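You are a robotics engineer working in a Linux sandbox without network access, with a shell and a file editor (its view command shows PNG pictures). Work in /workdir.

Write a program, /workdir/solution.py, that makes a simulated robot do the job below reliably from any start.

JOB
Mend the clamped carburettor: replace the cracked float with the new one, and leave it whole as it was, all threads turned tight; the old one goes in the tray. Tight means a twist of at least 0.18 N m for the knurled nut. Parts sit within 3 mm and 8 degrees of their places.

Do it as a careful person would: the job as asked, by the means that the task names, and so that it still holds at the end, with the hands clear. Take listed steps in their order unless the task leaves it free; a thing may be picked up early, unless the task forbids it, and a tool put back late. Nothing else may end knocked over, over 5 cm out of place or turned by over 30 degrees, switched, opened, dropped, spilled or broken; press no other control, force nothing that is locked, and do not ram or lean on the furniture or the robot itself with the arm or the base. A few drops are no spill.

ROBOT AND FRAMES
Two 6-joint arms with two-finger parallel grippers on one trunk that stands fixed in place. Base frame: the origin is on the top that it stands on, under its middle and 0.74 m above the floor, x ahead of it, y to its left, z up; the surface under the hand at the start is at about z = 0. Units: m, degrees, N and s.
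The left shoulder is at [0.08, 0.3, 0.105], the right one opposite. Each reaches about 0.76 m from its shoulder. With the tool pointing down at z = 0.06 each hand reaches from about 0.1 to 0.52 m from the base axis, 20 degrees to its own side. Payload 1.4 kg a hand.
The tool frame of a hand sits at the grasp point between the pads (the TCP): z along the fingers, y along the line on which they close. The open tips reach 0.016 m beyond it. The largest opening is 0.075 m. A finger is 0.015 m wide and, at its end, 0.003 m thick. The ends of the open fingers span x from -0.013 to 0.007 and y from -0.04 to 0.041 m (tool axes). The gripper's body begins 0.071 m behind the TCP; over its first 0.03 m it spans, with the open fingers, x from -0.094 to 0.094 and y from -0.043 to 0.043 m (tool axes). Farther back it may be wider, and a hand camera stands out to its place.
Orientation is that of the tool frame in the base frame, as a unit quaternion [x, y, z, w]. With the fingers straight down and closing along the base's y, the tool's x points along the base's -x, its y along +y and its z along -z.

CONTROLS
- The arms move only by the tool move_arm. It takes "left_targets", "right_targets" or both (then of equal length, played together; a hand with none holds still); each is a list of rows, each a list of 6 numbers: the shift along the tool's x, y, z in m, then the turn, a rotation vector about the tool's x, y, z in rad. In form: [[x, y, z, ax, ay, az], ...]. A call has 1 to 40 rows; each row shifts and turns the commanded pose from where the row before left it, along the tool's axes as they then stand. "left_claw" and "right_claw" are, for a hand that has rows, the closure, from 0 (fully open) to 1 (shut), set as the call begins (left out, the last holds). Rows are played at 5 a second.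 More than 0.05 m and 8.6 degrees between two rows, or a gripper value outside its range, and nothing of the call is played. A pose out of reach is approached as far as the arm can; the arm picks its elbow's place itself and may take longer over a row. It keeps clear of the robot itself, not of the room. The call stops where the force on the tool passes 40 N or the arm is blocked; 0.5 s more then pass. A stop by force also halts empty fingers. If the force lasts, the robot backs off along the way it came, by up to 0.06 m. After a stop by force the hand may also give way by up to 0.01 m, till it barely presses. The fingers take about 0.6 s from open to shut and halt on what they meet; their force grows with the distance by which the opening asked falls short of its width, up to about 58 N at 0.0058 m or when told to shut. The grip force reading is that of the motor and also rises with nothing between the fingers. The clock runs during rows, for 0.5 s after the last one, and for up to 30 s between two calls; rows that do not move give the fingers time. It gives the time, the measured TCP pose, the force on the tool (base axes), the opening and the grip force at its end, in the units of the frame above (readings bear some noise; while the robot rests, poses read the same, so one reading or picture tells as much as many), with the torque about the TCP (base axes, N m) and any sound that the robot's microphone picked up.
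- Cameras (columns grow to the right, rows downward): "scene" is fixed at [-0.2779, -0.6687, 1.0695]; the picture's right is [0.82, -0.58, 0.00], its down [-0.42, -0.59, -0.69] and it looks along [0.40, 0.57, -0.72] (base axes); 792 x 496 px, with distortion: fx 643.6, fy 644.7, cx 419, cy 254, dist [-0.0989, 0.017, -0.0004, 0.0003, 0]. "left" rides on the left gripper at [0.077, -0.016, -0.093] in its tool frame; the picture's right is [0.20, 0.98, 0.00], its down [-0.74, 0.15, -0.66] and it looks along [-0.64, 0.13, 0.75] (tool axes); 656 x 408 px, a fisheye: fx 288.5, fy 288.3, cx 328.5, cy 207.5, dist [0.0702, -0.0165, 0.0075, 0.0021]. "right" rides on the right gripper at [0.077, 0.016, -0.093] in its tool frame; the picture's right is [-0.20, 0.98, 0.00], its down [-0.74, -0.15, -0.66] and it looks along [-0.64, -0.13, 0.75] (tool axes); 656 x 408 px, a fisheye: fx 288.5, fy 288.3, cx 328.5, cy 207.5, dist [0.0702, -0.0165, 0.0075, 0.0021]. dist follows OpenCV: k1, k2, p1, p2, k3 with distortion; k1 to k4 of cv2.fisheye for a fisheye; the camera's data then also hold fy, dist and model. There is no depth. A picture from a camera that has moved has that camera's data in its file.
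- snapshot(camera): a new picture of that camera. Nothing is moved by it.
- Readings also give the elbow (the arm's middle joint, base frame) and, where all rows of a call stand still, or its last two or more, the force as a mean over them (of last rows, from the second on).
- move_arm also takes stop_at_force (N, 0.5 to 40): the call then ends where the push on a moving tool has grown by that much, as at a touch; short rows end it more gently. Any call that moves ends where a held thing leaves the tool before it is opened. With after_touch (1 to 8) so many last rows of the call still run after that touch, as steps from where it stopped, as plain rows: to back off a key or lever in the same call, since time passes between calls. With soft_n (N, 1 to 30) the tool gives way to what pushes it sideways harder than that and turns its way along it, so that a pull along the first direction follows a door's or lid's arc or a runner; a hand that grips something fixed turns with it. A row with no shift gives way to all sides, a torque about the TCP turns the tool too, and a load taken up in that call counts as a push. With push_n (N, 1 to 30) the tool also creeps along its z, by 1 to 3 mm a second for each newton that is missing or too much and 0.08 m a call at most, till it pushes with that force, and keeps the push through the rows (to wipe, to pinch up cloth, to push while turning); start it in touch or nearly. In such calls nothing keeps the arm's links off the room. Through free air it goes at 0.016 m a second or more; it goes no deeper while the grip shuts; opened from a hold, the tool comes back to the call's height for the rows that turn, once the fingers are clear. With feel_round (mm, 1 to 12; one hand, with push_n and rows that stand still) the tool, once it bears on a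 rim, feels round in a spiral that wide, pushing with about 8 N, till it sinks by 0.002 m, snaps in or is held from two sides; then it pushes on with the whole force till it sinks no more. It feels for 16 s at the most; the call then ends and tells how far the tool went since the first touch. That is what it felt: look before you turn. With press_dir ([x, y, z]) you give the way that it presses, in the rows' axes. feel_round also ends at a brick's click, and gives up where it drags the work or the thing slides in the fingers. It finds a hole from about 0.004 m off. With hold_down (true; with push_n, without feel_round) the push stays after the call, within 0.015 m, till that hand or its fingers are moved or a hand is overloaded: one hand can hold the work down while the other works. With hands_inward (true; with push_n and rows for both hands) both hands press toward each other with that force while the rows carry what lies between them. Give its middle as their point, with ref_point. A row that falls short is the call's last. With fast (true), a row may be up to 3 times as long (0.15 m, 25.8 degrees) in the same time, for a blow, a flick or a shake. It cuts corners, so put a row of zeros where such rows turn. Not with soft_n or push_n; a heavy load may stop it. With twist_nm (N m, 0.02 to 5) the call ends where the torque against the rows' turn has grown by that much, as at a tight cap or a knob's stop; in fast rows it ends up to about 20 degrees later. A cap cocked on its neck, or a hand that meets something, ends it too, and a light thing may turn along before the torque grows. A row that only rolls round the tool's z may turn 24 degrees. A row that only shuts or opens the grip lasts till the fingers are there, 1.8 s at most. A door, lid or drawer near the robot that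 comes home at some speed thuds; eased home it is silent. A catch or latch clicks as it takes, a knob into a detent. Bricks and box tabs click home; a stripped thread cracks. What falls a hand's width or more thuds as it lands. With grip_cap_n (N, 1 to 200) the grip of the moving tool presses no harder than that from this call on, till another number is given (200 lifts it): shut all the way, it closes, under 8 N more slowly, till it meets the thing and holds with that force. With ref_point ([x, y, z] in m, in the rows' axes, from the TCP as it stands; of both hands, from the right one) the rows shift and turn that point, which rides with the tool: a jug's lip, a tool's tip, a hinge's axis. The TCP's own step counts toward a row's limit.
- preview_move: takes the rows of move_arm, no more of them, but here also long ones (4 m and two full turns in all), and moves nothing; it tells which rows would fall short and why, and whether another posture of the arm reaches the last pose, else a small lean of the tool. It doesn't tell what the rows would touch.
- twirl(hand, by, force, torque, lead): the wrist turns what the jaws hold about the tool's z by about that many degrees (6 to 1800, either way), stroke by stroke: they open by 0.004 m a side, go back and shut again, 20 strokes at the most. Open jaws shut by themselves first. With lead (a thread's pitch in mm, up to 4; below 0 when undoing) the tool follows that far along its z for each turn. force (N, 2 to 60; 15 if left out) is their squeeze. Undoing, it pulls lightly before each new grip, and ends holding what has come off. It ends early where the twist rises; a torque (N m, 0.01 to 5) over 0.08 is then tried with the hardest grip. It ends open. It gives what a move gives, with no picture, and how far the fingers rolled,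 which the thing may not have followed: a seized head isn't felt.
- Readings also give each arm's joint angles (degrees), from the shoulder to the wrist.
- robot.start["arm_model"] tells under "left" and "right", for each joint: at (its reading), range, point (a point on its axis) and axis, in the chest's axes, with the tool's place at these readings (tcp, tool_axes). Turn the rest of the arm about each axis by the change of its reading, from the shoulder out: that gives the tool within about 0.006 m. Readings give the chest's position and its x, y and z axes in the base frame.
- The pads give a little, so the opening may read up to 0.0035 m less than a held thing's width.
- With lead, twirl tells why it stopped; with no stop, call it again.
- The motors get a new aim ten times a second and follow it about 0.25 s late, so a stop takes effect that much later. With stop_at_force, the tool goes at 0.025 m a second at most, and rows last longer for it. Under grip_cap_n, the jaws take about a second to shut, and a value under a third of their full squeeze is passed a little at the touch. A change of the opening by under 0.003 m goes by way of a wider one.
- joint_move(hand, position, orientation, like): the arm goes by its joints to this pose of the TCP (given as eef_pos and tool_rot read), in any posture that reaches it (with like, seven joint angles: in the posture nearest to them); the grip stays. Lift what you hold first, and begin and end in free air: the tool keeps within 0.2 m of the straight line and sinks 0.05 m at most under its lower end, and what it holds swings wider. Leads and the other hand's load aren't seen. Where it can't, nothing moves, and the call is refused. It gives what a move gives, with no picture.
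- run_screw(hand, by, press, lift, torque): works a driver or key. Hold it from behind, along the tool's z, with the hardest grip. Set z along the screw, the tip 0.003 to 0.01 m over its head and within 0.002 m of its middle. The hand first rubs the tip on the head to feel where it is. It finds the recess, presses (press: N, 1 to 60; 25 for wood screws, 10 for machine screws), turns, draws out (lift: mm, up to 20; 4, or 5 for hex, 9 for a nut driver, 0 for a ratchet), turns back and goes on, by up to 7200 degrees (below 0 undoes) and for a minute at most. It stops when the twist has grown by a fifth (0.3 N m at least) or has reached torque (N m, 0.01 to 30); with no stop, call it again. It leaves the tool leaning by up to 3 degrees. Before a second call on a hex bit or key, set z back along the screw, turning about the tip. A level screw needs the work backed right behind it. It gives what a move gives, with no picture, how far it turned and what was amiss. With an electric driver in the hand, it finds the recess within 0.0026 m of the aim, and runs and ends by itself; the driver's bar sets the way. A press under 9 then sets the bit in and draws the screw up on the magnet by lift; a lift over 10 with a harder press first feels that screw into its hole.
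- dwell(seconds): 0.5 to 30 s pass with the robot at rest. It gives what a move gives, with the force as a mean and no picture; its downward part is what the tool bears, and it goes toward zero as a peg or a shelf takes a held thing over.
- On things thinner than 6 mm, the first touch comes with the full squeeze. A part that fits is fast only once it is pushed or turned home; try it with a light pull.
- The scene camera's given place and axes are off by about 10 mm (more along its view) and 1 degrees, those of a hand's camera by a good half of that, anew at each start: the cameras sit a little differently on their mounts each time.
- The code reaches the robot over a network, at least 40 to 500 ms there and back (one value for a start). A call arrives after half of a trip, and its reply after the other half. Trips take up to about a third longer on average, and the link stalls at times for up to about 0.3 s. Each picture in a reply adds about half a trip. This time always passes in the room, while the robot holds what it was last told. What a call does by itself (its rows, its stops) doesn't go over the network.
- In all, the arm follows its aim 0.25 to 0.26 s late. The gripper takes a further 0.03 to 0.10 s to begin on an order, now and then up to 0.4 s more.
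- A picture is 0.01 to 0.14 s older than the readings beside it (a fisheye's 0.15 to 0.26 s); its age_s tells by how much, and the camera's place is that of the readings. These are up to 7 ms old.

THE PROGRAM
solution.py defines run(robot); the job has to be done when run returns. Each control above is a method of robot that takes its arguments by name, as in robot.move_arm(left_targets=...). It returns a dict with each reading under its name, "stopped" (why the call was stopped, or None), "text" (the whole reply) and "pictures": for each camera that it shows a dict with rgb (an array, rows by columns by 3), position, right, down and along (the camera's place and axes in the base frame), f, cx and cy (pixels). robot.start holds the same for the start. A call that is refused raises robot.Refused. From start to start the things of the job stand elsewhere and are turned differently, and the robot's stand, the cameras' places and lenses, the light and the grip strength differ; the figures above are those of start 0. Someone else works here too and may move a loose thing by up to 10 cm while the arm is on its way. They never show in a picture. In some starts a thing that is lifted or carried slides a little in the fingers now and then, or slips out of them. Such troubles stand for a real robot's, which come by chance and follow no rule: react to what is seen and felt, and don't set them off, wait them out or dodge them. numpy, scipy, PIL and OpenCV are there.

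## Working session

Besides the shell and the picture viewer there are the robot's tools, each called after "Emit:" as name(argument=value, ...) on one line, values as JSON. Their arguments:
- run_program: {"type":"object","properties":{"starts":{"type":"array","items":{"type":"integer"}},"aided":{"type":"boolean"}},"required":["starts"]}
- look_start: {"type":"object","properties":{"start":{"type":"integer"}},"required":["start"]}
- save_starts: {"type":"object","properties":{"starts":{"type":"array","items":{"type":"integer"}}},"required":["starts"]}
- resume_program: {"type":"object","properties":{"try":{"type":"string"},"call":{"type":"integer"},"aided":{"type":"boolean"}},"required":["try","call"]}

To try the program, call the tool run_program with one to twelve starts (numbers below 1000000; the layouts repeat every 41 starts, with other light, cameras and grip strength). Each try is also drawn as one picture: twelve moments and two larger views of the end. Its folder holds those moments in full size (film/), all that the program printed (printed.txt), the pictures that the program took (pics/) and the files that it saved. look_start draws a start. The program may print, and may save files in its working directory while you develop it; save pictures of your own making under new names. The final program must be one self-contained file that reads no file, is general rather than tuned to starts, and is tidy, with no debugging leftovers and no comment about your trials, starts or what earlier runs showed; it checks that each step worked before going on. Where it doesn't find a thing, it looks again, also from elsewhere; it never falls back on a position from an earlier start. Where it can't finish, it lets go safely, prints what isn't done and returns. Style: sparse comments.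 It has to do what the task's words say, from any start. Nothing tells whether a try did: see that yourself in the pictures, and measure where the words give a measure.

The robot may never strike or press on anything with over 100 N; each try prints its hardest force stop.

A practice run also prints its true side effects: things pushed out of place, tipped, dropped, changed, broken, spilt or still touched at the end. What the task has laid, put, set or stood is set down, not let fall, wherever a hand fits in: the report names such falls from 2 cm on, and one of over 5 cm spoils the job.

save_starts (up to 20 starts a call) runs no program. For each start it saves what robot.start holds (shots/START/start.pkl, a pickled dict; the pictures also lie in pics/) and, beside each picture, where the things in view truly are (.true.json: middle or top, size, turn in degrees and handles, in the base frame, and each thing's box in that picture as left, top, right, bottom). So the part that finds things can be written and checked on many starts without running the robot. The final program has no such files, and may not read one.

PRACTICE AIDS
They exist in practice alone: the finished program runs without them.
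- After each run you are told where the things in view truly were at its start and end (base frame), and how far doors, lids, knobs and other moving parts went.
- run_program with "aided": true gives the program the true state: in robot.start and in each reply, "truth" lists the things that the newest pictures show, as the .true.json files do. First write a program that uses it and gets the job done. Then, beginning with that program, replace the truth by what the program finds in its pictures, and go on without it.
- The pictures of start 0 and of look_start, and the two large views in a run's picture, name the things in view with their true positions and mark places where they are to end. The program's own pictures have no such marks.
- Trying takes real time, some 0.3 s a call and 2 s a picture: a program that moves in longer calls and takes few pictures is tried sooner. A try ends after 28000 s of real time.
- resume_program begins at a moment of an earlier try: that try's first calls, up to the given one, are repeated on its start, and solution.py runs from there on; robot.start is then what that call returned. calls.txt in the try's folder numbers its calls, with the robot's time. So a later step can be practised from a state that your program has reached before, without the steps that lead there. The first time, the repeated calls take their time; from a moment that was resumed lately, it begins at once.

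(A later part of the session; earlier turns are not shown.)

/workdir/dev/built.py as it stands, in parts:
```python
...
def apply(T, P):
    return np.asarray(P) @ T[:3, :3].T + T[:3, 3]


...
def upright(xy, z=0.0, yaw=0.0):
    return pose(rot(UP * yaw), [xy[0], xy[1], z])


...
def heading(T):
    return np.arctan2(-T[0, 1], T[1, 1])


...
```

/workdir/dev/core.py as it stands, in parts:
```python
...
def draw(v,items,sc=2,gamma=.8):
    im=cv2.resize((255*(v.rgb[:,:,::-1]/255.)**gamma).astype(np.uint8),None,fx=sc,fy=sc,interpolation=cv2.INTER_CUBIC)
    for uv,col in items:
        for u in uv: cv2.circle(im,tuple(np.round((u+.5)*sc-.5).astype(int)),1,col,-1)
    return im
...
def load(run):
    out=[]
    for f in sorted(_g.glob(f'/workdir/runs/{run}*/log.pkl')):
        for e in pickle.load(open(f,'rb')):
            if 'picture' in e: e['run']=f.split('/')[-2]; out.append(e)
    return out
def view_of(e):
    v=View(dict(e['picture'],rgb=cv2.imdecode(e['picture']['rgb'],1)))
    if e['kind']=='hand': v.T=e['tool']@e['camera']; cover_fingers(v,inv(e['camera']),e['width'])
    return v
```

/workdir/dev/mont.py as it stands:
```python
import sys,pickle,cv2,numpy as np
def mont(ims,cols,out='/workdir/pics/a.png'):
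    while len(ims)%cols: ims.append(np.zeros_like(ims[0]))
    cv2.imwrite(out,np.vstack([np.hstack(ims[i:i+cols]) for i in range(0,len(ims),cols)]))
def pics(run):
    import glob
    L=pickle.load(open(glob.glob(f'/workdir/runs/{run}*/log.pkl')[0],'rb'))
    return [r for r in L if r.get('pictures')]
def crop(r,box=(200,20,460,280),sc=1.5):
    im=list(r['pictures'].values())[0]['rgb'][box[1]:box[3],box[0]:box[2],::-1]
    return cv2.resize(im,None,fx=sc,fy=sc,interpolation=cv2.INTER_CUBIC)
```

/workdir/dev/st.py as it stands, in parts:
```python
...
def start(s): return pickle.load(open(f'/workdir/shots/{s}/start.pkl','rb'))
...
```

View /workdir/runs/017_start3/film.png

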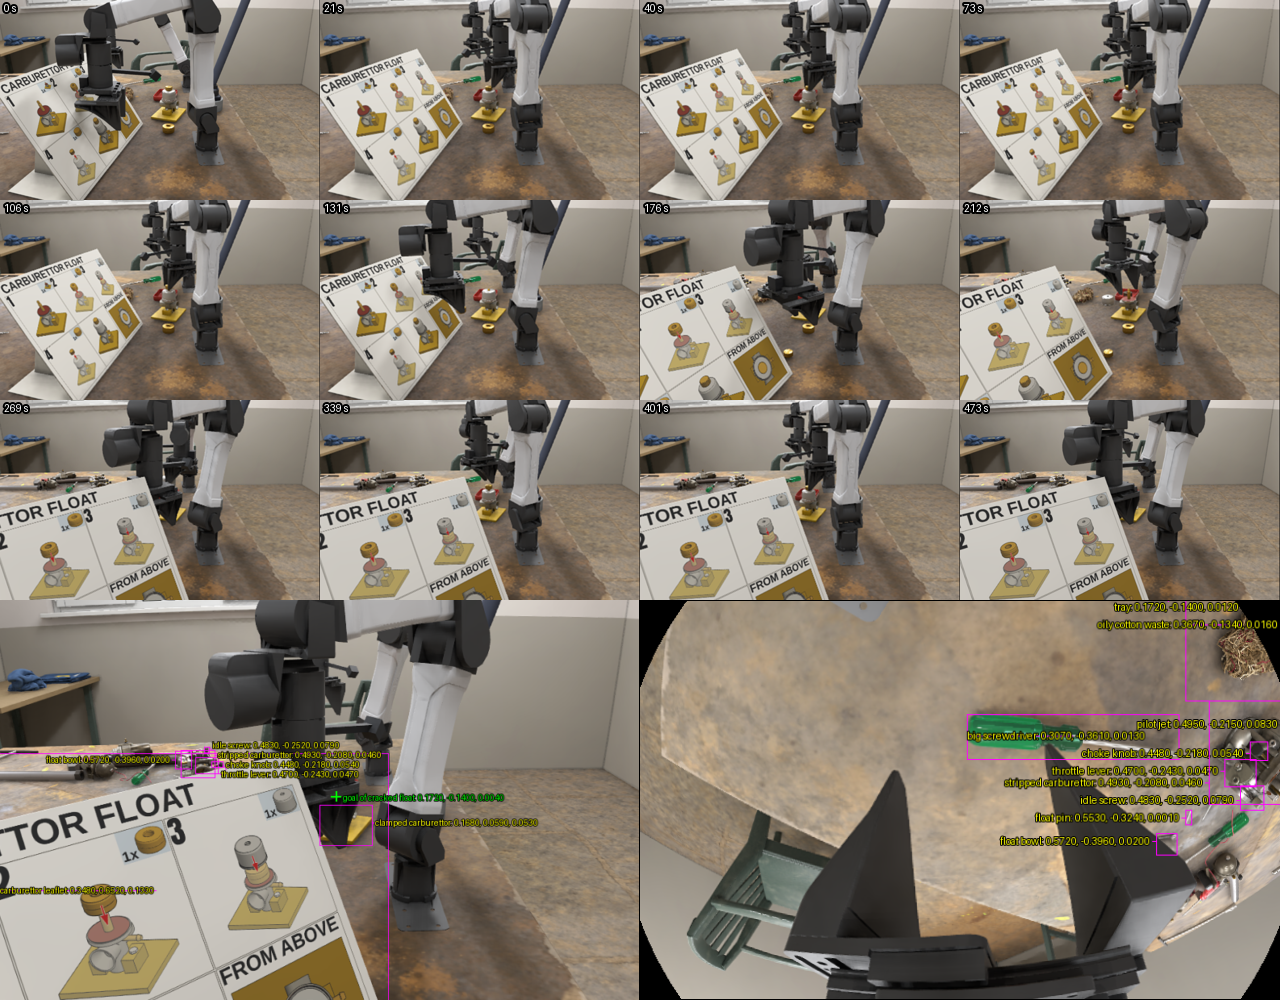

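```bash
cd /workdir; for s in 3 27 30; do head -8 runs/017_start$s/dbg.txt | cut -c1-150; head -c 900 runs/017_start$s/calls.txt; echo; done; grep -h "tray [0-9.]* [0-9.]* [0-9]* \[" runs/017_start{1,2,8,17,27,35}/dbg.txt | cut -c1-100
```

```text
[0 0] camera left 0.962 [ 0.29 -1.93 -4.65 14.81 -7.42  5.46]
[0 0] camera right 0.862 [ 7.8   6.33 -3.75  3.66  3.49 -8.67]
[0 0] ===== find the carburettor real 0
[0 0] leaflet 0.499 [0.32 0.35] -106.0
[0 0] tray 0.638 [ 0.18 -0.21] plates [(np.float32(0.77), array([0.17, 0.04])), (np.float32(0.66), array([0.14, 0.04])), (np.float32(0.61), array([0.1
[3 7] leaflet 0.647 [0.32 0.34] -106.0
[3 7] tray 0.298 [0.24 0.16] plates [(np.float32(0.38), array([0.2 , 0.14])), (np.float32(0.37), array([0.16, 0.05])), (np.float32(0.35), array([0.16,
[5 11]   truth new[173, 198, 0] tray[180, -135, 0]
1 4.0 s move_arm
2 7.4 s move_arm
3 7.5 s snapshot
4 10.6 s move_arm
5 10.7 s snapshot
6 14.6 s move_arm
7 14.7 s snapshot
8 21.2 s move_arm
9 21.4 s snapshot
10 23.5 s move_arm
11 24.7 s move_arm
12 27.7 s move_arm
13 31.3 s move_arm
14 32.9 s move_arm
15 36.4 s move_arm
16 40.1 s move_arm
17 41.7 s move_arm
18 44.7 s move_arm
19 48.1 s move_arm
20 49.7 s move_arm
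21 52.8 s move_arm
22 56.3 s move_arm
23 57.9 s move_arm
24 61.1 s move_arm
25 64.7 s move_arm
26 66.3 s move_arm
27 69.3 s move_arm
28 72.9 s move_arm
29 74.5 s move_arm
30 77.5 s move_arm
31 81.1 s move_arm
32 82.8 s move_arm
33 85.8 s move_arm
34 89.3 s move_arm
35 90.9 s move_arm
36 94.0 s move_arm
37 97.5 s move_arm
38 99.1 s move_arm
39 102.2 s move_arm
40 105.8 s move_arm
41 107.3 s move_arm
42 110.3 s move_arm
43 112.1 s move_arm
44 115.5 s move_arm
45 117.1 s move_arm
46 120.2 s move_arm
47 122.0 s move_arm
48 123.8 s
[0 0] camera left 0.93 [-1.31  0.56  8.47  5.87 -1.48  3.12]
[0 0] camera right 0.875 [  7.02   3.28 -10.     2.45  -1.64  -5.05]
[0 0] ===== find the carburettor real 0
[0 0] leaflet 0.683 [0.31 0.32] -90.0
[0 0] tray 1.0 [ 0.25 -0.15] plates [(np.float32(0.76), array([0.12, 0.16])), (np.float32(0.68), array([0.13, 0.13])), (np.float32(0.53), array([0.13,
[3 8] leaflet 0.712 [0.31 0.32] -90.0
[3 8] tray 0.357 [0.16 0.18] plates [(np.float32(0.76), array([0.12, 0.16])), (np.float32(0.69), array([0.13, 0.13])), (np.float32(0.53), array([0.14,
[5 14]   truth new[322, 40, 0] float[107, 143, 66] knurl[107, 143, 99] tray[227, -158, 0]
1 4.1 s move_arm
2 7.5 s move_arm
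3 7.7 s snapshot
4 14.1 s move_arm
5 14.2 s snapshot
6 20.1 s move_arm
7 20.3 s snapshot
8 22.8 s move_arm
9 24.2 s move_arm
10 27.3 s move_arm
11 30.9 s move_arm
12 32.5 s move_arm
13 35.6 s move_arm
14 39.2 s move_arm
15 40.9 s move_arm
16 43.9 s move_arm
17 47.5 s move_arm
18 49.1 s move_arm
19 52.1 s move_arm
20 55.8 s move_arm
21 57.6 s move_arm
22 60.6 s move_arm
23 64.2 s move_arm
24 66.0 s move_arm
25 69.1 s move_arm
26 72.7 s move_arm
27 74.3 s move_arm
28 77.3 s move_arm
29 81.0 s move_arm
30 82.8 s move_arm
31 85.8 s move_arm
32 89.4 s move_arm
33 91.1 s move_arm
34 94.1 s move_arm
35 97.7 s move_arm
36 99.3 s move_arm
37 102.4 s move_arm
38 106.0 s move_arm
39 107.6 s move_arm
40 110.6 s move_arm
41 112.7 s move_arm
42 116.1 s move_arm
43 117.9 s move_arm
44 121.0 s move_arm
45 123.0 s move_arm
46 124.8 s move_arm
47 124.9 s snapshot
48 130.4
[0 0] camera left 0.965 [-1.25  2.08  0.17 -3.94 -4.09  4.78]
[0 0] camera right 0.789 [-7.14 -1.96  2.41  2.88  9.23 -1.5 ]
[0 0] ===== find the carburettor real 0
[0 0] leaflet 0.787 [0.34 0.35] -86.0
[0 0] tray 0.957 [ 0.2  -0.11] plates [(np.float32(0.86), array([0.17, 0.1 ])), (np.float32(0.6), array([0.16, 0.12])), (np.float32(0.6), array([0.18,
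[3 8] leaflet 0.811 [0.34 0.35] -86.0
[3 8] tray 0.942 [ 0.2  -0.11] plates [(np.float32(0.86), array([0.17, 0.1 ])), (np.float32(0.61), array([0.16, 0.12])), (np.float32(0.57), array([0.1
[5 14]   truth new[274, 69, 0] float[163, 93, 66] knurl[163, 93, 99] tray[182, -131, 0]
1 4.4 s move_arm
2 7.8 s move_arm
3 7.8 s snapshot
4 14.0 s move_arm
5 14.1 s snapshot
6 19.7 s move_arm
7 19.7 s snapshot
8 22.2 s move_arm
9 23.7 s move_arm
10 26.6 s move_arm
11 30.2 s move_arm
12 31.8 s move_arm
13 34.8 s move_arm
14 38.4 s move_arm
15 39.9 s move_arm
16 42.9 s move_arm
17 46.5 s move_arm
18 47.8 s move_arm
19 50.8 s move_arm
20 54.4 s move_arm
21 56.0 s move_arm
22 58.9 s move_arm
23 62.5 s move_arm
24 64.1 s move_arm
25 67.0 s move_arm
26 70.6 s move_arm
27 72.0 s move_arm
28 75.0 s move_arm
29 78.5 s move_arm
30 80.1 s move_arm
31 83.1 s move_arm
32 86.7 s move_arm
33 88.0 s move_arm
34 91.0 s move_arm
35 94.4 s move_arm
36 95.8 s move_arm
37 98.7 s move_arm
38 100.5 s move_arm
39 103.9 s move_arm
40 105.3 s move_arm
41 108.2 s move_arm
42 110.0 s move_arm
43 113.4 s move_arm
44 114.8 s move_arm
45 118.2 s move_arm
46 120.0 s move_arm
47 121.8 s move_arm
48 121.9 
[73 192] tray 0.75 0.912 159 [ 242.39 -234.21   -2.25]
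[75 195] tray 0.75 0.243 189 [ 248.54 -234.57   -0.44]
[75 195] tray 0.497 0.245 196 [ 246.09 -253.77    4.28]
[77 198] tray 0.75 0.907 162 [ 241.83 -234.4    -1.77]
[79 201] tray 0.75 0.251 191 [ 248.61 -234.47   -0.02]
[79 201] tray 0.502 0.267 195 [ 246.44 -253.23    3.  ]
[81 204] tray 0.75 0.901 162 [ 241.7  -235.15   -1.81]
[83 207] tray 0.708 0.839 193 [ 245.09 -233.91   -2.82]
[88 215] tray 0.958 0.825 234 [ 245.32 -237.6    -2.91]
[71 172] tray 0.375 0.436 78 [ 215.35 -134.46   13.31]
[73 177] tray 0.792 0.848 184 [ 234.61 -153.18    0.63]
[75 182] tray 0.362 0.44 75 [ 217.41 -140.22    9.48]
[77 188] tray 0.735 0.505 182 [ 243.49 -164.5     7.6 ]
[71 184] tray 0.361 0.157 70 [ 153.76 -156.81    0.86]
[71 184] tray 0.303 0.603 58 [ 163.09 -162.5    -9.11]
[75 197] tray 0.302 0.021 146 [120.26 200.43   2.42]
[75 197] tray 0.252 0.036 168 [240.56 258.52   3.92]
[77 202] tray 0.254 0.042 192 [250.61 259.07   7.2 ]
[77 202] tray 0.24 0.05 121 [262.67 195.48   8.64]
[79 206] tray 0.271 0.032 155 [226.47 271.49  -2.  ]
[79 206] tray 0.2 0.0 114 [254.7  292.76   1.11]
[81 210] tray 0.277 0.034 147 [126.13 197.94   1.11]
[81 210] tray 0.273 0.0 112 [263.81 138.08   4.49]
[84 219] tray 0.288 0.158 114 [ 238.33 -498.41    0.96]
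[84 219] tray 0.284 0.158 146 [ 154.92 -392.43   -0.21]
[86 223] tray 0.75 0.843 134 [ 154.55 -169.93   -1.22]
[89 234] tray 0.37 0.881 42 [ 177.74 -159.68   -3.23]
[91 240] tray 0.792 0.77 222 [ 158.73 -153.03   10.44]
[93 246] tray 0.417 0.75 48 [ 162.82 -172.12   -3.99]
[72 187] tray 0.945 0.653 193 [ 194.92 -236.71  -11.  ]
[74 192] tray 0.75 0.217 184 [ 199.27 -237.56   -2.52]
[74 192] tray 0.42 0.125 184 [ 207.63 -225.86   -7.85]
[76 196] tray 0.875 0.736 182 [ 191.67 -237.63   -7.34]
[78 201] tray 0.75 0.855 179 [ 195.86 -239.03   -8.96]
[83 209] tray 1.0 0.81 216 [ 195.66 -239.06   -8.85]
[71 174] tray 0.459 0.295 61 [ 216.13 -160.14   -6.51]
[71 174] tray 0.279 0.266 64 [ 214.64 -155.4    -3.12]
[75 186] tray 0.171 0.143 105 [240.97 192.47   8.41]
[75 186] tray 0.16 0.048 105 [247.2  217.32   6.36]
[77 191] tray 0.247 0.007 145 [257.92 286.38   4.2 ]
[77 191] tray 0.238 0.02 149 [258.39 252.92   7.12]
[79 195] tray 0.189 0.0 122 [251.61 311.41   2.35]
[79 195] tray 0.174 0.047 107 [257.05 101.91   2.07]
[81 198] tray 0.218 0.0 116 [193.16 169.36  -0.8 ]
[81 198] tray 0.201 0.054 112 [255.78 176.54  14.87]
[84 207] tray 0.291 0.095 137 [ 274.35 -441.23   -6.35]
[84 207] tray 0.28 0.102 176 [ 214.85 -326.15    1.25]
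[86 211] tray 0.958 0.69 168 [ 220.26 -153.27   -3.42]
[89 221] tray 0.417 0.745 47 [ 211.91 -170.06   -3.32]
[91 226] tray 0.708 0.75 168 [ 217.51 -156.1     1.  ]
[96 234] tray 0.917 0.445 200 [ 216.82 -154.91   -1.81]
[71 182] tray 0.305 0.702 47 [ 258.46 -108.45   -2.89]
[71 182] tray 0.292 0.688 48 [ 259.5  -109.56   -3.98]
[75 194] tray 1.0 0.835 164 [ 254.22 -124.76   -3.19]
[78 205] tray 0.308 0.947 38 [ 260.52 -109.75   -3.89]
[78 205] tray 0.289 0.947 38 [ 260.6  -109.55   -3.78]
[82 217] tray 1.0 0.871 163 [ 254.69 -124.7    -3.2 ]
[85 228] tray 0.321 0.921 38 [ 258.35 -107.02   -1.87]
[85 228] tray 0.295 0.921 38 [ 259.64 -108.64   -3.49]
[93 245] tray 1.0 0.885 165 [ 254.24 -124.1    -3.41]
[103 275] tray 0.333 0.849 53 [ 248.8  -118.13   -1.53]
[103 275] tray 0.292 0.974 39 [ 260.15 -110.44   -4.69]
[107 286] tray 1.0 0.873 165 [ 254.31 -124.38   -3.53]
[110 298] tray 0.333 0.946 37 [ 259.07 -108.55   -3.14]
[110 298] tray 0.283 0.946 37 [ 259.74 -109.29   -3.91]
[114 310] tray 1.0 0.873 166 [ 253.59 -124.19   -3.91]
[117 321] tray 0.333 0.921 38 [ 259.32 -109.05   -3.05]
[117 321] tray 0.27 0.921 38 [ 259.9  -109.75   -3.76]
[121 333] tray 1.0 0.885 165 [ 254.11 -124.08   -3.4 ]
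[124 344] tray 0.333 0.921 38 [ 259.3  -109.06   -3.7 ]
[124 344] tray 0.261 0.921 38 [ 259.94 -109.76   -4.42]
[128 356] tray 1.0 0.892 166 [ 253.96 -124.27   -3.38]
[131 367] tray 0.328 0.921 38 [ 257.67 -106.37   -1.79]
[131 367] tray 0.292 0.921 38 [ 258.33 -107.02   -2.46]
[135 379] tray 1.0 0.885 165 [ 253.62 -124.19   -3.66]
```

```bash
cd /workdir/dev && cat > t12.py <<'EOF'
from core import *
import sys
for run in sys.argv[1:]:
    print(run); last=None
    for e in load(run):
        t={x['name']:x for x in e['truth'] or []}.get('carburettor leaflet')
        if t:
            v=(*np.round(t['centre'][:2],3),round(t['yaw']))
            if v!=last: print(' ',e['n'],v,'edge',apply(upright(t['centre'],0,t['yaw']*DEG),[0,-.0965,0]),'est',e.get('leaflet') is not None and (e['leaflet'][:2,3],heading(e['leaflet'])/DEG),'prev seen',lastn if last else None)
            last=v; lastn=e['n']
EOF
python t12.py 017_start3/ 017_start27 017_start30 2>&1 | head -30; ls ../runs | grep 017; sed -n '/^\[4[6-9] /,/^\[72 /p' ../runs/017_start3/dbg.txt | grep -v truth | cut -c1-150 | head -50
```

```text
017_start3/
017_start27
  3 (np.float64(0.379), np.float64(0.312), -88) edge [0.28 0.31 0.  ] est False prev seen None
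  73 (np.float64(0.387), np.float64(0.315), -87) edge [0.29 0.31 0.  ] est False prev seen 71
017_start30
  3 (np.float64(0.42), np.float64(0.32), -89) edge [0.32 0.32 0.  ] est False prev seen None
  55 (np.float64(0.424), np.float64(0.322), -88) edge [0.33 0.32 0.  ] est (array([0.34, 0.35]), np.float64(-86.0)) prev seen 50
017_start1
017_start10
017_start17
017_start2
017_start27
017_start3
017_start30
017_start33
017_start35
017_start7
017_start8
017_start9
[46 120] stroke -1 lift 5.556 sag 0.105 [ 1.4 -1.7  1. ] [-0.03 -0.04 -0.02] [-2.29 -2.2 ]
[47 122] pull 9.398 [-1.1 -0.1 -1.5]
[49 124] grip nut [0.97] [-1.27  0.15 21.77] [ 1.27  0.15 -2.68  0.05  3.75  0.  ]
[49 124] carb fit 2 0.92 [0.84 0.82 0.99] 310
[49 124] sight left moved [3.26 2.05 1.75] offsets [-0.84 -1.53  1.64 -1.22 -0.05 -1.29]
[49 124]   HELD ERR nut tool axes [-1.31 -0.52  1.  ]
[49 124] park nut [0.24 0.34] 12.542
[51 131] grip nut [1.] [-1.11  0.12 21.47] [-0.16 -0.03  0.31  0.01  0.53 -0.  ]
[51 131] bare 1.0 [ 3.29  6.45  7.72 10.16]
[52 136] lower -0.009 height -3.249 [1.  0.8 7.5]
[54 137] == checkpoint 2
[54 137] ===== lift off the cup real 203
[56 143] carb fit 2 0.87 [0.57 0.92 0.88] 379
[56 143] sight left moved [-1.59 -2.63 -1.26] offsets [-0.21  0.22  0.21 -0.02  0.25 -0.55]
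[56 143] gauge cup 0.926 149 [0.   0.03 0.03]
[57 146] grasp cup miss [-1.81 -0.14 -0.44]
[58 148] shut cup 0.051
[60 152] grip cup [0.65 0.94] [-2.96  0.22 26.02] [ 2.2   0.22 -1.38 -6.64 19.02 -0.  ]
[60 152] carb fit 1 0.97 [0.   0.94 0.98] 277
[60 152] sight left moved [-1.    1.    0.25] offsets [ 0.12 -0.78  1.15 -0.74  0.67 -0.28]
[60 152]   HELD ERR cup tool axes [-1.51  0.26  1.28]
[60 152] park cup [ 0.26 -0.06] -60.97
[62 155] grip cup [0.86 0.91] [-3.13 -0.1  26.3 ] [ 0.17 -0.32 -0.28 -9.69  3.94 -0.  ]
[62 155] bare 1.0 [ 3.45  7.8  10.16 24.52]
[63 159] lower -0.009 height 1.98 [-0.7  1.2  3.9]
[65 161] == checkpoint 3
[65 161] ===== put the cracked float in the tray real 256
[68 176] plate 0.914 [0.18 0.06] 67.5
[68 176] carb fit 1 0.97 [0.91 0.96 0.99] 356
[68 176] carb fit 1 0.97 [0.91 0.95 0.99] 356
[68 176] sight right moved [ 2.41  3.76 -2.56] offsets [-0.66  2.39 -2.66  1.31 -1.33 -1.87]
[68 176] gauge cracked float 0.793 116 [-0.09  0.37  0.69]
[69 179] grasp cracked float miss [-1.25 -0.15 -5.15]
[70 182] shut cracked float 0.04
```

```bash
cd /workdir/runs && sed -n '/^\[6[5-9] /,$p' 017_start2/dbg.txt | cut -c1-250 | head -40; echo ------; sed -n '/^\[4[0-9] /,/^\[6[2-9] /p' 017_start10/dbg.txt | cut -c1-220; grep "^\[[0-9] " 017_start10/dbg.txt | cut -c1-200 | tail -8
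```

```text
[65 161]   truth new[380, -62, 0] float[243, 236, 0] knurl[237, 132, 0] crack[151, 11, 66] tray[230, -157, 0]
[65 161] carb fit 1 0.98 [0.9  0.99 1.  ] 299
[65 161] sight left moved [-0.79  0.28  0.88] offsets [-0.16 -1.05  1.16 -0.48  0.76  0.29]
[65 161] gauge cracked float 0.639 108 [ 0.57  0.13 -0.15]
[66 164] grasp cracked float miss [ 0.68 -0.55  2.02]
[67 166] shut cracked float 0.039
[69 170]   truth new[380, -62, 0] float[243, 236, 0] knurl[237, 132, 0] crack[152, 11, 117] tray[230, -157, 0]
[69 170] grip cracked float [0.9 0.5] [ 1.01  0.12 25.23] [-0.13  0.12  0.78 -3.3   8.38 -0.  ]
[69 170] carb fit 0 0.92 [0.38 0.92 0.99] 276
[69 170] sight left moved [ 0.2  -0.45 -0.81] offsets [-0.21 -1.11  1.39 -0.81  0.7   0.29]
[69 170]   HELD ERR cracked float tool axes [-0.71 -0.36  0.18]
[71 172]   truth new[380, -62, 0] float[243, 236, 0] knurl[237, 132, 0] crack[176, -2, 126] tray[230, -157, 0]
[71 172] grip cracked float [0.94 0.57] [ 1.06  0.19 25.15] [-0.05  0.07  0.08 -0.84  0.47  0.  ]
[71 172] tray 0.375 0.436 78 [ 215.35 -134.46   13.31]
[73 177]   truth new[380, -62, 0] float[243, 236, 0] knurl[237, 132, 0] crack[213, -140, 64]T2 tray[230, -157, 0]
[73 177] grip cracked float [0.89 0.75] [ 0.93  0.25 25.54] [ 0.14  0.07 -0.39 -0.57 -8.27 -0.  ]
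[73 177] tray 0.792 0.848 184 [ 234.61 -153.18    0.63]
[73 177] >>> Trying again: the tray has been moved.
[75 182]   truth new[380, -62, 0] float[243, 236, 0] knurl[237, 132, 0] crack[176, -6, 118] tray[230, -157, 0]
[75 182] grip cracked float [0.91 0.53] [ 1.09  0.16 25.16] [-0.16 -0.09  0.38 -0.79  6.39 -0.  ]
[75 182] tray 0.362 0.44 75 [ 217.41 -140.22    9.48]
[77 188]   truth new[380, -62, 0] float[243, 236, 0] knurl[237, 132, 0] crack[215, -146, 61]T2 tray[230, -157, 0]
[77 188] grip cracked float [0.85 0.58] [ 0.86 -0.02 25.62] [ 0.24 -0.18 -0.46  1.49  1.07 -0.  ]
[77 188] tray 0.735 0.505 182 [ 243.49 -164.5     7.6 ]
[77 188] >>> Trying again: the tray has been moved.
[77 188] park cracked float [ 0.1  -0.12] -114.558
[78 194] REPLY move_arm None {'left hand out of reach, approached as far as the arm can': 'row 26 (row 26: the arm would meet the other arm; short by 0.006 m and 6.0 degrees)'}
[78 194] >>> Trying again: the arm was held up.
[78 194] park cracked float [ 0.3  -0.02] -53.122
[79 195] REPLY move_arm None {'left hand out of reach, approached as far as the arm can': 'row 1 (row 1: the arm would meet the other arm; short by 0.016 m and 3.0 degrees)'}
[79 195] >>> Trying again: the arm was held up.
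[79 195] park cracked float [ 0.3  -0.02] -53.122
[80 196] REPLY move_arm None {'left hand out of reach, approached as far as the arm can': 'row 1 (row 1: the arm would meet the other arm; short by 0.011 m and 3.0 degrees)'}
[80 196] >>> Trying again: the arm was held up.
[80 196] park cracked float [ 0.3  -0.02] -53.122
[81 197] REPLY move_arm None {'left hand out of reach, approached as far as the arm can': 'row 1 (row 1: the arm would meet the other arm; short by 0.009 m and 3.0 degrees)'}
[81 197] >>> Trying again: the arm was held up.
[81 197] park cracked float [ 0.3  -0.02] -53.122
[82 198] REPLY move_arm None {'left hand out of reach, approached as far as the arm can': 'row 1 (row 1: the arm would meet the other arm; short by 0.009 m and 2.0 degrees)'}
[82 198] >>> Trying again: the arm was held up.
------
[40 101] shut nut 0.025
[41 104] stroke -1 lift 4.747 sag -0.422 [ 1.6 -0.4  1.5] [-0.32 -0.2  -0.1 ] [-3.11 -1.49]
[42 106] pull 0.595 [-2.1  0.8 -7.7]
[44 110] shut nut 0.025
[45 113] stroke -1 lift 5.303 sag 0.43 [1.3 0.9 2.3] [-0.27 -0.17 -0.02] [-3.34 -1.49]
[46 115] pull 0.411 [-1.7  0.8 -7.4]
[48 120] shut nut 0.025
[49 122] REPLY move_arm stopped in row 8 (left hand): the held thing left the tool; the commanded pose is now the measured one {}
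[49 122] stroke -1 lift 5.859 sag -0.903 [-0.6  1.7 -1.6] [ 0.   -0.04  0.05] [1.12 1.52]
[49 122] >>> Trying again: the hand was held up at the nut.
[54 131]   truth new[246, 175, 0] float[232, 8, 66] knurl[246, -3, 100] tray[185, -180, 0]
[54 131] carb fit 3 0.7 [0.  0.7 0.9] 378
[54 131] sight left moved [ 1.17 -0.9   0.02] offsets [ 0.68  1.18 -0.78  3.57  2.99  0.58]
[54 131] gauge nut 0.538 65 [ 0.   -0.   -1.46]
[56 134] shut nut 0.0
[56 134] >>> Trying again: the fingers missed the nut.
[59 137]   truth new[246, 175, 0] float[232, 8, 66] knurl[246, -2, 100] tray[185, -180, 0]
[59 137] carb fit 3 0.72 [0.07 0.69 0.97] 383
[59 137] sight left moved [ 3.22  1.17 -0.05] offsets [-0.6   0.85 -0.58  3.34  1.63 -0.89]
[59 137] gauge nut 0.314 70 [0.   0.   0.26]
[61 142] shut nut 0.0
[61 142] >>> Trying again: the fingers missed the nut.
[64 145]   truth new[246, 175, 0] float[232, 8, 66] knurl[247, 0, 99] tray[185, -180, 0]
[9 19]   truth new[246, 175, 0] float[232, 8, 66] knurl[232, 8, 99] tray[185, -180, 0]
[9 19] plate 0.882 [ 0.21 -0.01] 135.0
[9 19] carb fit 3 0.9 [1.   0.76 0.96] 193
[9 19] carb fit 3 0.87 [0.96 0.66 0.98] 193
[9 19] carb [0.22 0.01] 131.924 [-0.    0.39 -0.84  4.24  1.93  0.03]
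[9 19] new float 0.98 [0.23 0.16]
[9 19] == checkpoint 1
[9 19] ===== unscrew the nut real 30
```

```bash
cd /workdir/runs && sed -n '/^\[8[3-9] /,/^\[103 /p' 017_start35/dbg.txt | cut -c1-250 | head -44; echo ------; sed -n '/^\[9[1-9] /,$p' 017_start8/dbg.txt | cut -c1-250
```

```text
[85 228]   truth new[196, 103, 0] float[220, 237, 0] knurl[152, -4, 0] crack[190, 3, 110]T4 tray[247, -124, 0]
[85 228] grip cracked float [0.94 0.87] [-2.32  0.01 38.19] [ -0.13  -0.1   -9.4   -0.98 -18.43   0.  ]
[85 228] tray 0.321 0.921 38 [ 258.35 -107.02   -1.87]
[85 228] tray 0.295 0.921 38 [ 259.64 -108.64   -3.49]
[86 232] REPLY move_arm stopped in row 18 (left hand): the held thing left the tool; the commanded pose is now the measured one {'heard': 'thud'}
[86 232] >>> Trying again: the cracked float slipped from the fingers.
[91 239] leaflet 0.831 [0.3  0.25] -90.0
[91 239] tray 0.506 [ 0.22 -0.12] plates [(np.float32(0.55), array([0.13, 0.1 ])), (np.float32(0.52), array([0.08, 0.12])), (np.float32(0.45), array([0.15, 0.12]))]
[93 245]   truth new[196, 103, 0] float[220, 237, 0] knurl[152, -4, 0] crack[281, 436, 0]T180 tray[247, -124, 0]
[93 245] tray 1.0 0.885 165 [ 254.24 -124.1    -3.41]
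[96 253]   truth new[196, 103, 0] float[220, 237, 0] knurl[152, -4, 0] crack[281, 436, 0]T180 tray[247, -124, 0]
[96 253] spot cracked float 0.74 [0.67 1.  ] 98 [275.66 437.67   0.15]
[98 260]   truth new[196, 103, 0] float[220, 237, 0] knurl[152, -4, 0] crack[281, 436, 0]T180 tray[247, -124, 0]
[98 260] spot cracked float 0.64 [0.53 0.82] 167 [277.71 435.89  -2.69]
[99 262] grasp cracked float miss [-0.97 -0.8  -1.25]
[100 265] shut cracked float 0.039
[103 275]   truth new[196, 103, 0] float[220, 237, 0] knurl[152, -4, 0] crack[188, 6, 127]T178 tray[247, -124, 0]
------
[91 240]   truth new[175, 232, 0] float[304, -11, 0] knurl[241, 191, 0] crack[175, -168, 55]T3 tray[159, -163, 0]
[91 240] grip cracked float [0.87 0.58] [ 0.96 -0.06 24.27] [-0.17 -0.09 -0.03  0.74  9.74 -0.  ]
[91 240] tray 0.792 0.77 222 [ 158.73 -153.03   10.44]
[91 240] >>> Trying again: the tray has been moved.
[93 246]   truth new[175, 232, 0] float[304, -11, 0] knurl[241, 191, 0] crack[125, -29, 111]T2 tray[159, -163, 0]
[93 246] grip cracked float [0.99 0.64] [ 0.76  0.04 24.41] [ 0.2   0.1  -0.14 -0.64 -8.76  0.  ]
[93 246] tray 0.417 0.75 48 [ 162.82 -172.12   -3.99]
[93 246] >>> Trying again: the tray is out of the left hand's reach.
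[93 246] park cracked float [ 0.22 -0.04] -124.799
[95 250]   truth new[175, 232, 0] float[304, -11, 0] knurl[241, 191, 0] crack[216, -53, 118]T2 tray[159, -163, 0]
[95 250] grip cracked float [0.93 0.75] [ 0.56  0.18 24.62] [ 0.19  0.15 -0.22 -1.78 -3.28  0.  ]
[95 250] bare 1.0 [ 4.89  9.32 12.22 20.13]
[96 255] lower -0.009 height 6.866 [-0.7 -1.5  8.8]
[101 272]   truth new[175, 232, 0] float[304, -11, 0] knurl[241, 191, 0] crack[218, -53, 0] tray[159, -163, 0]
[101 272] plate 0.728 [0.17 0.05] 112.5
[101 272] carb fit 0 0.95 [0.75 1.   0.99] 309
[101 272] carb fit 0 0.95 [0.76 1.   0.99] 308
[101 272] sight right moved [-11.28  25.11   0.11] offsets [ 2.6   4.88 -7.07  1.47  0.25  3.14]
[103 276]   truth new[175, 232, 0] float[304, -11, 0] knurl[241, 191, 0] crack[218, -53, 0] tray[159, -163, 0]
[103 276] spot cracked float 0.82 [0.41 0.53] 116 [ 289.62 -122.59    7.92]
[103 276] spot cracked float 0.67 [0.57 0.69] 109 [ 294.73 -165.55  -12.21]
[105 280]   truth new[175, 232, 0] float[304, -11, 0] knurl[241, 191, 0] crack[218, -53, 0] tray[159, -163, 0]
[105 280] spot cracked float 0.58 [0.59 0.53] 146 [ 322.24 -162.01  -14.45]
[106 283] grasp cracked float miss [-14.01  -9.29  19.6 ]
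[107 285] REPLY move_arm None {'right hand out of reach, approached as far as the arm can': "row 1 (row 1: the arm can't take that pose from this posture; short by 0.0 m and 4.0 degrees)"}
[108 287] >>> Trying again: the fingers missed the cracked float.
[112 294]   truth new[175, 232, 0] float[304, -11, 0] knurl[241, 191, 0] crack[218, -53, 0] tray[159, -163, 0]
[112 294] spot cracked float 0.8 [0.51 0.45] 111 [ 343.23 -169.8     8.97]
[114 297]   truth new[175, 232, 0] float[304, -11, 0] knurl[241, 191, 0] crack[218, -53, 0] tray[159, -163, 0]
[114 297] spot cracked float 0.79 [0.45 0.32] 177 [ 348.9  -172.68    5.59]
[114 297] >>> Trying again: the cracked float has been moved.
[116 300]   truth new[175, 232, 0] float[304, -11, 0] knurl[241, 191, 0] crack[218, -53, 0] tray[159, -163, 0]
[116 300] spot cracked float 0.83 [0.51 0.47] 123 [ 344.53 -173.07    5.54]
[118 304]   truth new[175, 232, 0] float[304, -11, 0] knurl[241, 191, 0] crack[218, -53, 0] tray[159, -163, 0]
[118 304] spot cracked float 0.77 [0.32 0.26] 167 [ 345.69 -174.43   -5.52]
[118 304] >>> Trying again: the cracked float has been moved.
[120 307]   truth new[175, 232, 0] float[304, -11, 0] knurl[241, 191, 0] crack[218, -53, 0] tray[159, -163, 0]
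[120 307] spot cracked float 0.86 [0.53 0.34] 123 [ 344.07 -175.26    7.36]
[122 311]   truth new[175, 232, 0] float[304, -11, 0] knurl[241, 191, 0] crack[218, -53, 0] tray[159, -163, 0]
[122 311] spot cracked float 0.8 [0.44 0.46] 181 [ 346.48 -173.24    9.61]
[122 311] >>> Trying again: the cracked float has been moved.
[124 314]   truth new[175, 232, 0] float[304, -11, 0] knurl[241, 191, 0] crack[218, -53, 0] tray[159, -163, 0]
[124 314] spot cracked float 0.84 [0.43 0.46] 126 [ 342.23 -174.72   11.73]
[124 314] spot cracked float 0.78 [0.59 0.5 ] 95 [ 455.24 -278.62   18.98]
[125 318] REPLY move_arm stopped in row 12 (right hand): the force on the tool passed its limit at 40 N (the readings are from after the stop); the commanded pose is now the measured one {'stops so far': '1, the hardest at 40 N'}
[125 318] >>> Trying again: the arm was held up.
[125 318] >>> GAVE UP too many tries went wrong
```

```bash
cd /workdir/dev && cat > t13.py <<'EOF'
from core import *
import sys
# t13.py run:call ... -> montage of raw pictures
ims=[]
for a in sys.argv[1:]:
    run,n=a.split(':'); L=[e for e in load(run+'*' if False else run) if e['run'].endswith(run.split('_')[1]) and e['n']==int(n)]
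    v=view_of(L[0]); im=draw(v,[],1); im=cv2.resize(im,(656,408)); cv2.putText(im,a,(5,20),0,.6,(0,0,255),2); ims.append(im)
while len(ims)%2: ims.append(ims[0]*0)
cv2.imwrite('/tmp/m.png',np.vstack([np.hstack(ims[i:i+2]) for i in range(0,len(ims),2)]))
EOF
python t13.py 017_start10:54 017_start8:103 017_start8:112 017_start35:85 017_start35:98 017_start1:75
```

```text
(no output)
```

View /tmp/m.png

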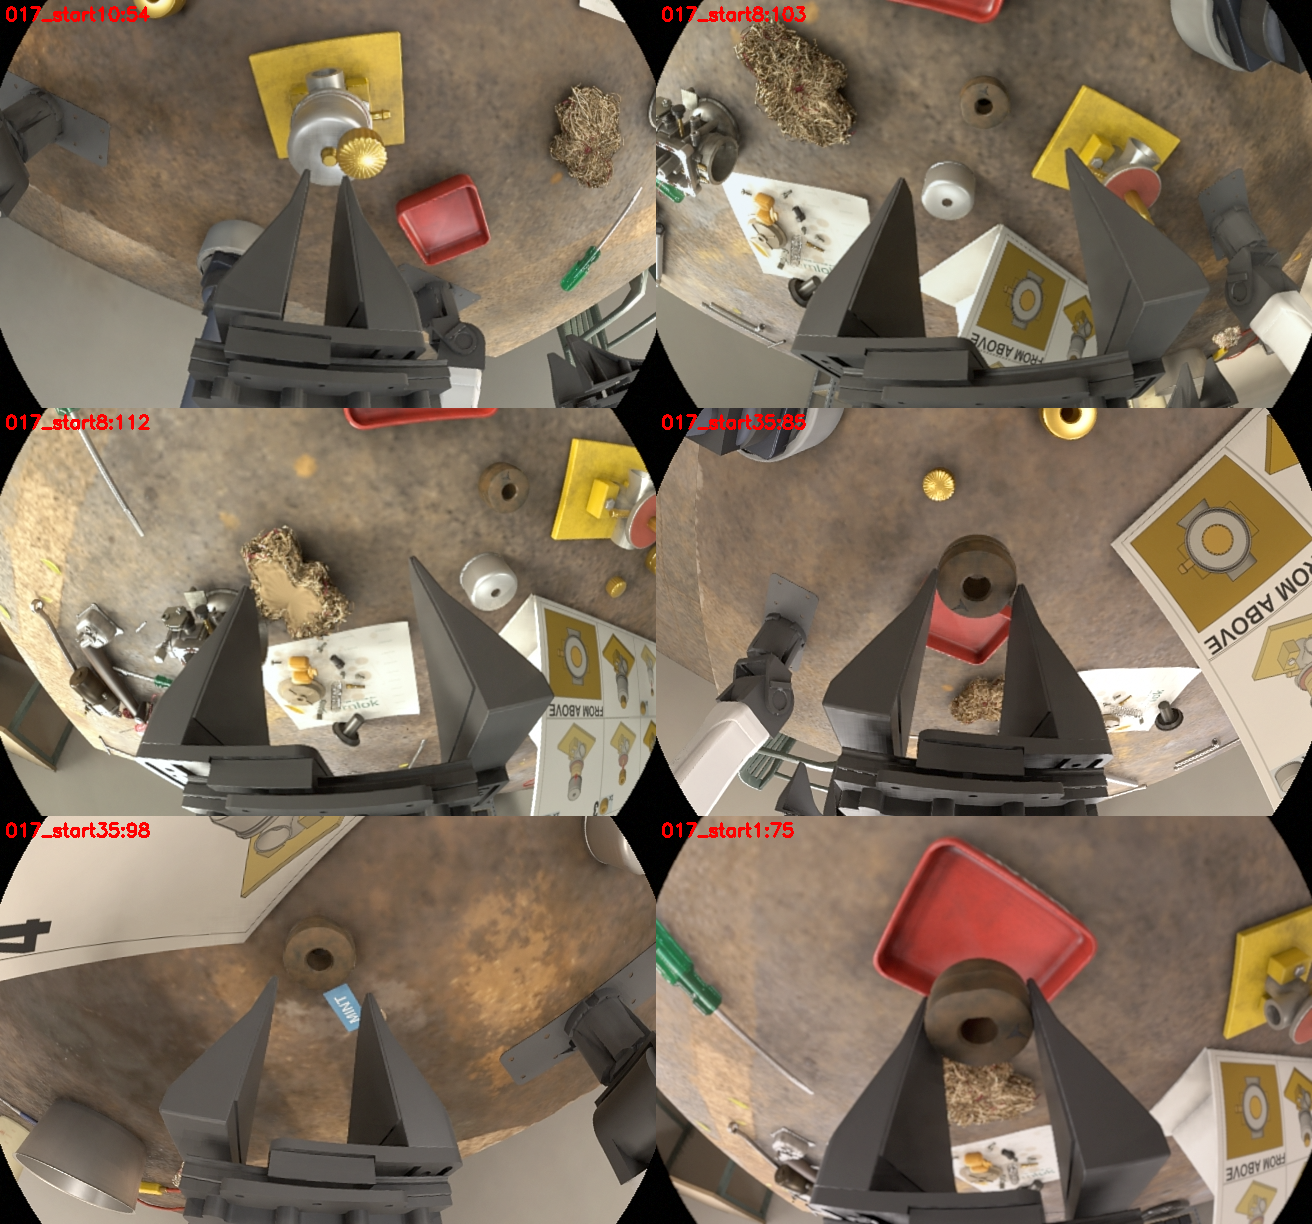

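```bash
cd /workdir/runs && python - <<'EOF'
import re,glob,numpy as np
np.set_printoptions(precision=1,suppress=True,linewidth=200)
H={}
for f in sorted(glob.glob('017_*/dbg.txt'),key=lambda f:int(re.search(r'start(\d+)',f)[1])):
    out=[];last=None
    for l in open(f):
        m=re.match(r'\[(\d+) \d+\] grip (.*?) \[(.*?)\] \[(.*?)\]',l)
        if m:
            g=np.array(m[4].split(),float); n=m[2][:3]
            out.append((n+':' if n!=last else '')+'%.0f,%.0f'%(g[0],g[2])); last=n
        m=re.search(r'HELD ERR (.*) tool axes \[(.*)\]',l)
        if m: H.setdefault(m[1],[]).append(np.array(m[2].split(),float))
    print(f[9:-8],' '.join(out))
for k,v in H.items(): v=np.array(v); print(k,len(v),'mean',v.mean(0),'sd',v.std(0),'x',np.sort(v[:,0]))
EOF
grep -h "circled\|entry\|nut down" 017_*/dbg.txt | cut -c1-80 | awk '{printf "%s | ", $0} NR%2==0 {print ""}'
```

```text
1 nut:-2,22 -2,22 cup:-4,23 -6,22 cra:-1,18 -1,18 -1,18 -1,18 -1,18 -1,19 -1,18 new:-0,23 cup:-1,24 -1,24 nut:-1,22
2 nut:-3,22 -2,21 cup:-2,27 -1,22 cra:1,25 1,25 1,26 1,25 1,26
3 nut:-1,22 -1,21 cup:-3,26 -3,26 cra:-2,20 -2,20 -2,20 new:-3,22 cup:1,26 1,26 nut:-2,22
7 nut:-3,22 -3,23 cup:-3,24 -3,25 cra:-3,19 -3,18 -3,18 new:1,23 cup:-0,24 -1,24 nut:-0,22
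8 nut:-2,22 -2,21 cup:-5,24 -6,24 cra:1,24 1,24 1,25 1,24 1,24 1,24 1,24 1,24 1,24 1,25
9 nut:-2,22 -2,21 cup:-3,24 -5,25 cra:-0,26 0,25 0,25 new:-0,26 cup:-1,24 -1,24 nut:1,23
10 
17 nut:-3,22 -3,22 cup:-4,29 -4,29 cra:0,25 0,25 0,25 -0,25 0,25 new:-2,24 cup:-1,26 -0,26 nut:-1,22 -3,21
27 nut:1,22 0,22 cup:-3,26 -5,28 cra:-1,23 -1,23 -1,23 -1,23 -1,23 -1,23 -1,23 -1,23 new:1,27 cup:0,24 -0,25 nut:0,23
30 nut:-1,23 -1,22 cup:-3,26 -3,25 cra:1,25 1,25 1,26 new:1,27 cup:-2,26 -2,27 nut:-2,24
33 nut:-2,21 -2,21 cup:-3,24 -5,25 cra:-0,24 -0,24 -1,25 new:-1,21 cup:-0,25 -0,25 nut:-2,24
35 nut:-0,22 -0,22 cup:-3,28 -5,29 cra:-2,25 -2,25 -2,29 -2,38 -1,24 -2,24 -2,24 -2,24 -2,29
nut 19 mean [-0.9 -0.1  0.6] sd [1.2 0.7 0.8] x [-2.6 -2.  -1.9 -1.8 -1.7 -1.7 -1.3 -1.3 -1.3 -1.2 -1.1 -1.  -1.  -0.6 -0.3  0.1  0.5  1.1  2.6]
cup 27 mean [-1.2  0.3  0.7] sd [0.7 0.4 0.8] x [-2.8 -2.2 -2.  -2.  -1.8 -1.8 -1.6 -1.6 -1.5 -1.5 -1.4 -1.4 -1.3 -1.2 -1.2 -1.1 -1.  -0.9 -0.7 -0.7 -0.6 -0.6 -0.4 -0.3 -0.2 -0.2  0. ]
cracked float 11 mean [-0.6  0.   0.2] sd [0.6 0.4 0.5] x [-1.5 -1.1 -1.  -0.9 -0.7 -0.6 -0.6 -0.6 -0.1  0.1  0.7]
new float 8 mean [-0.4  0.2 -0.1] sd [0.5 0.4 0.6] x [-1.  -0.7 -0.7 -0.6 -0.4 -0.3  0.4  0.5]
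[99 245] entry [-0.29 -0.69 97.55] [0.  1.  0.1] | [117 284] entry [ 0.67 -0.91 66.3 ] [ 0.7 -1.1 -0.4] | 
[133 315] nut down [ -0.01   0.02 104.85] [ 0.4 -0.6  5. ] | [98 247] entry [-0.19 -1.47 93.02] [ 0.5 -1.   0.1] | 
[115 275] entry [ 1.37 -1.93 64.71] [0.2 0.  1.2] | [145 352] nut down [  1.65  -0.27 103.91] [-0.3  0.3  2. ] | 
[107 261] entry [-0.18 -1.07 96.78] [-0.5  0.3  0. ] | [125 291] entry [-0.25 -0.9  64.08] [-0.1 -0.1 -0.6] | 
[141 321] nut down [  1.03   0.13 103.9 ] [0.9 0.1 4.9] | [94 237] entry [-0.57  1.13 96.72] [-0.9  1.2  0.4] | 
[113 278] entry [-0.2   0.19 65.01] [-0.3  2.5  2.4] | [131 323] nut down [ -0.41  -0.68 103.41] [2. 0. 4.] | 
[90 207] entry [-0.38  0.97 97.  ] [-0.6  0.  -1.1] | [108 239] entry [ 0.54 -1.45 64.91] [-0.2  0.8  0.2] | 
[124 268] nut down [  1.48   1.42 103.67] [-1.1  0.4  3.3] | [88 243] entry [ 0.13 -1.33 96.75] [0.2 0.1 0.7] | 
[107 288] entry [-0.13 -0.57 65.77] [ 0.1  1.9 -0.7] | [122 322] nut down [  0.53   0.9  104.05] [ 0.9 -0.8  4.5] | 
[91 254] entry [-0.2  -0.68 97.  ] [ 0.5 -1.7  1. ] | [110 294] entry [ 0.35 -0.48 65.95] [-0.2  0.9  0.4] | 
[127 331] nut down [  0.93  -0.59 106.02] [ 2.4 -1.6  6.4] | [91 216] entry [ 0.59  0.08 96.79] [0.6 0.2 0.1] | 
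[109 248] entry [ 0.42  0.27 66.25] [-1.5 -0.5  1.5] | [125 277] nut down [  1.19   0.7  104.93] [-1.1  0.3  2.7] | 
```

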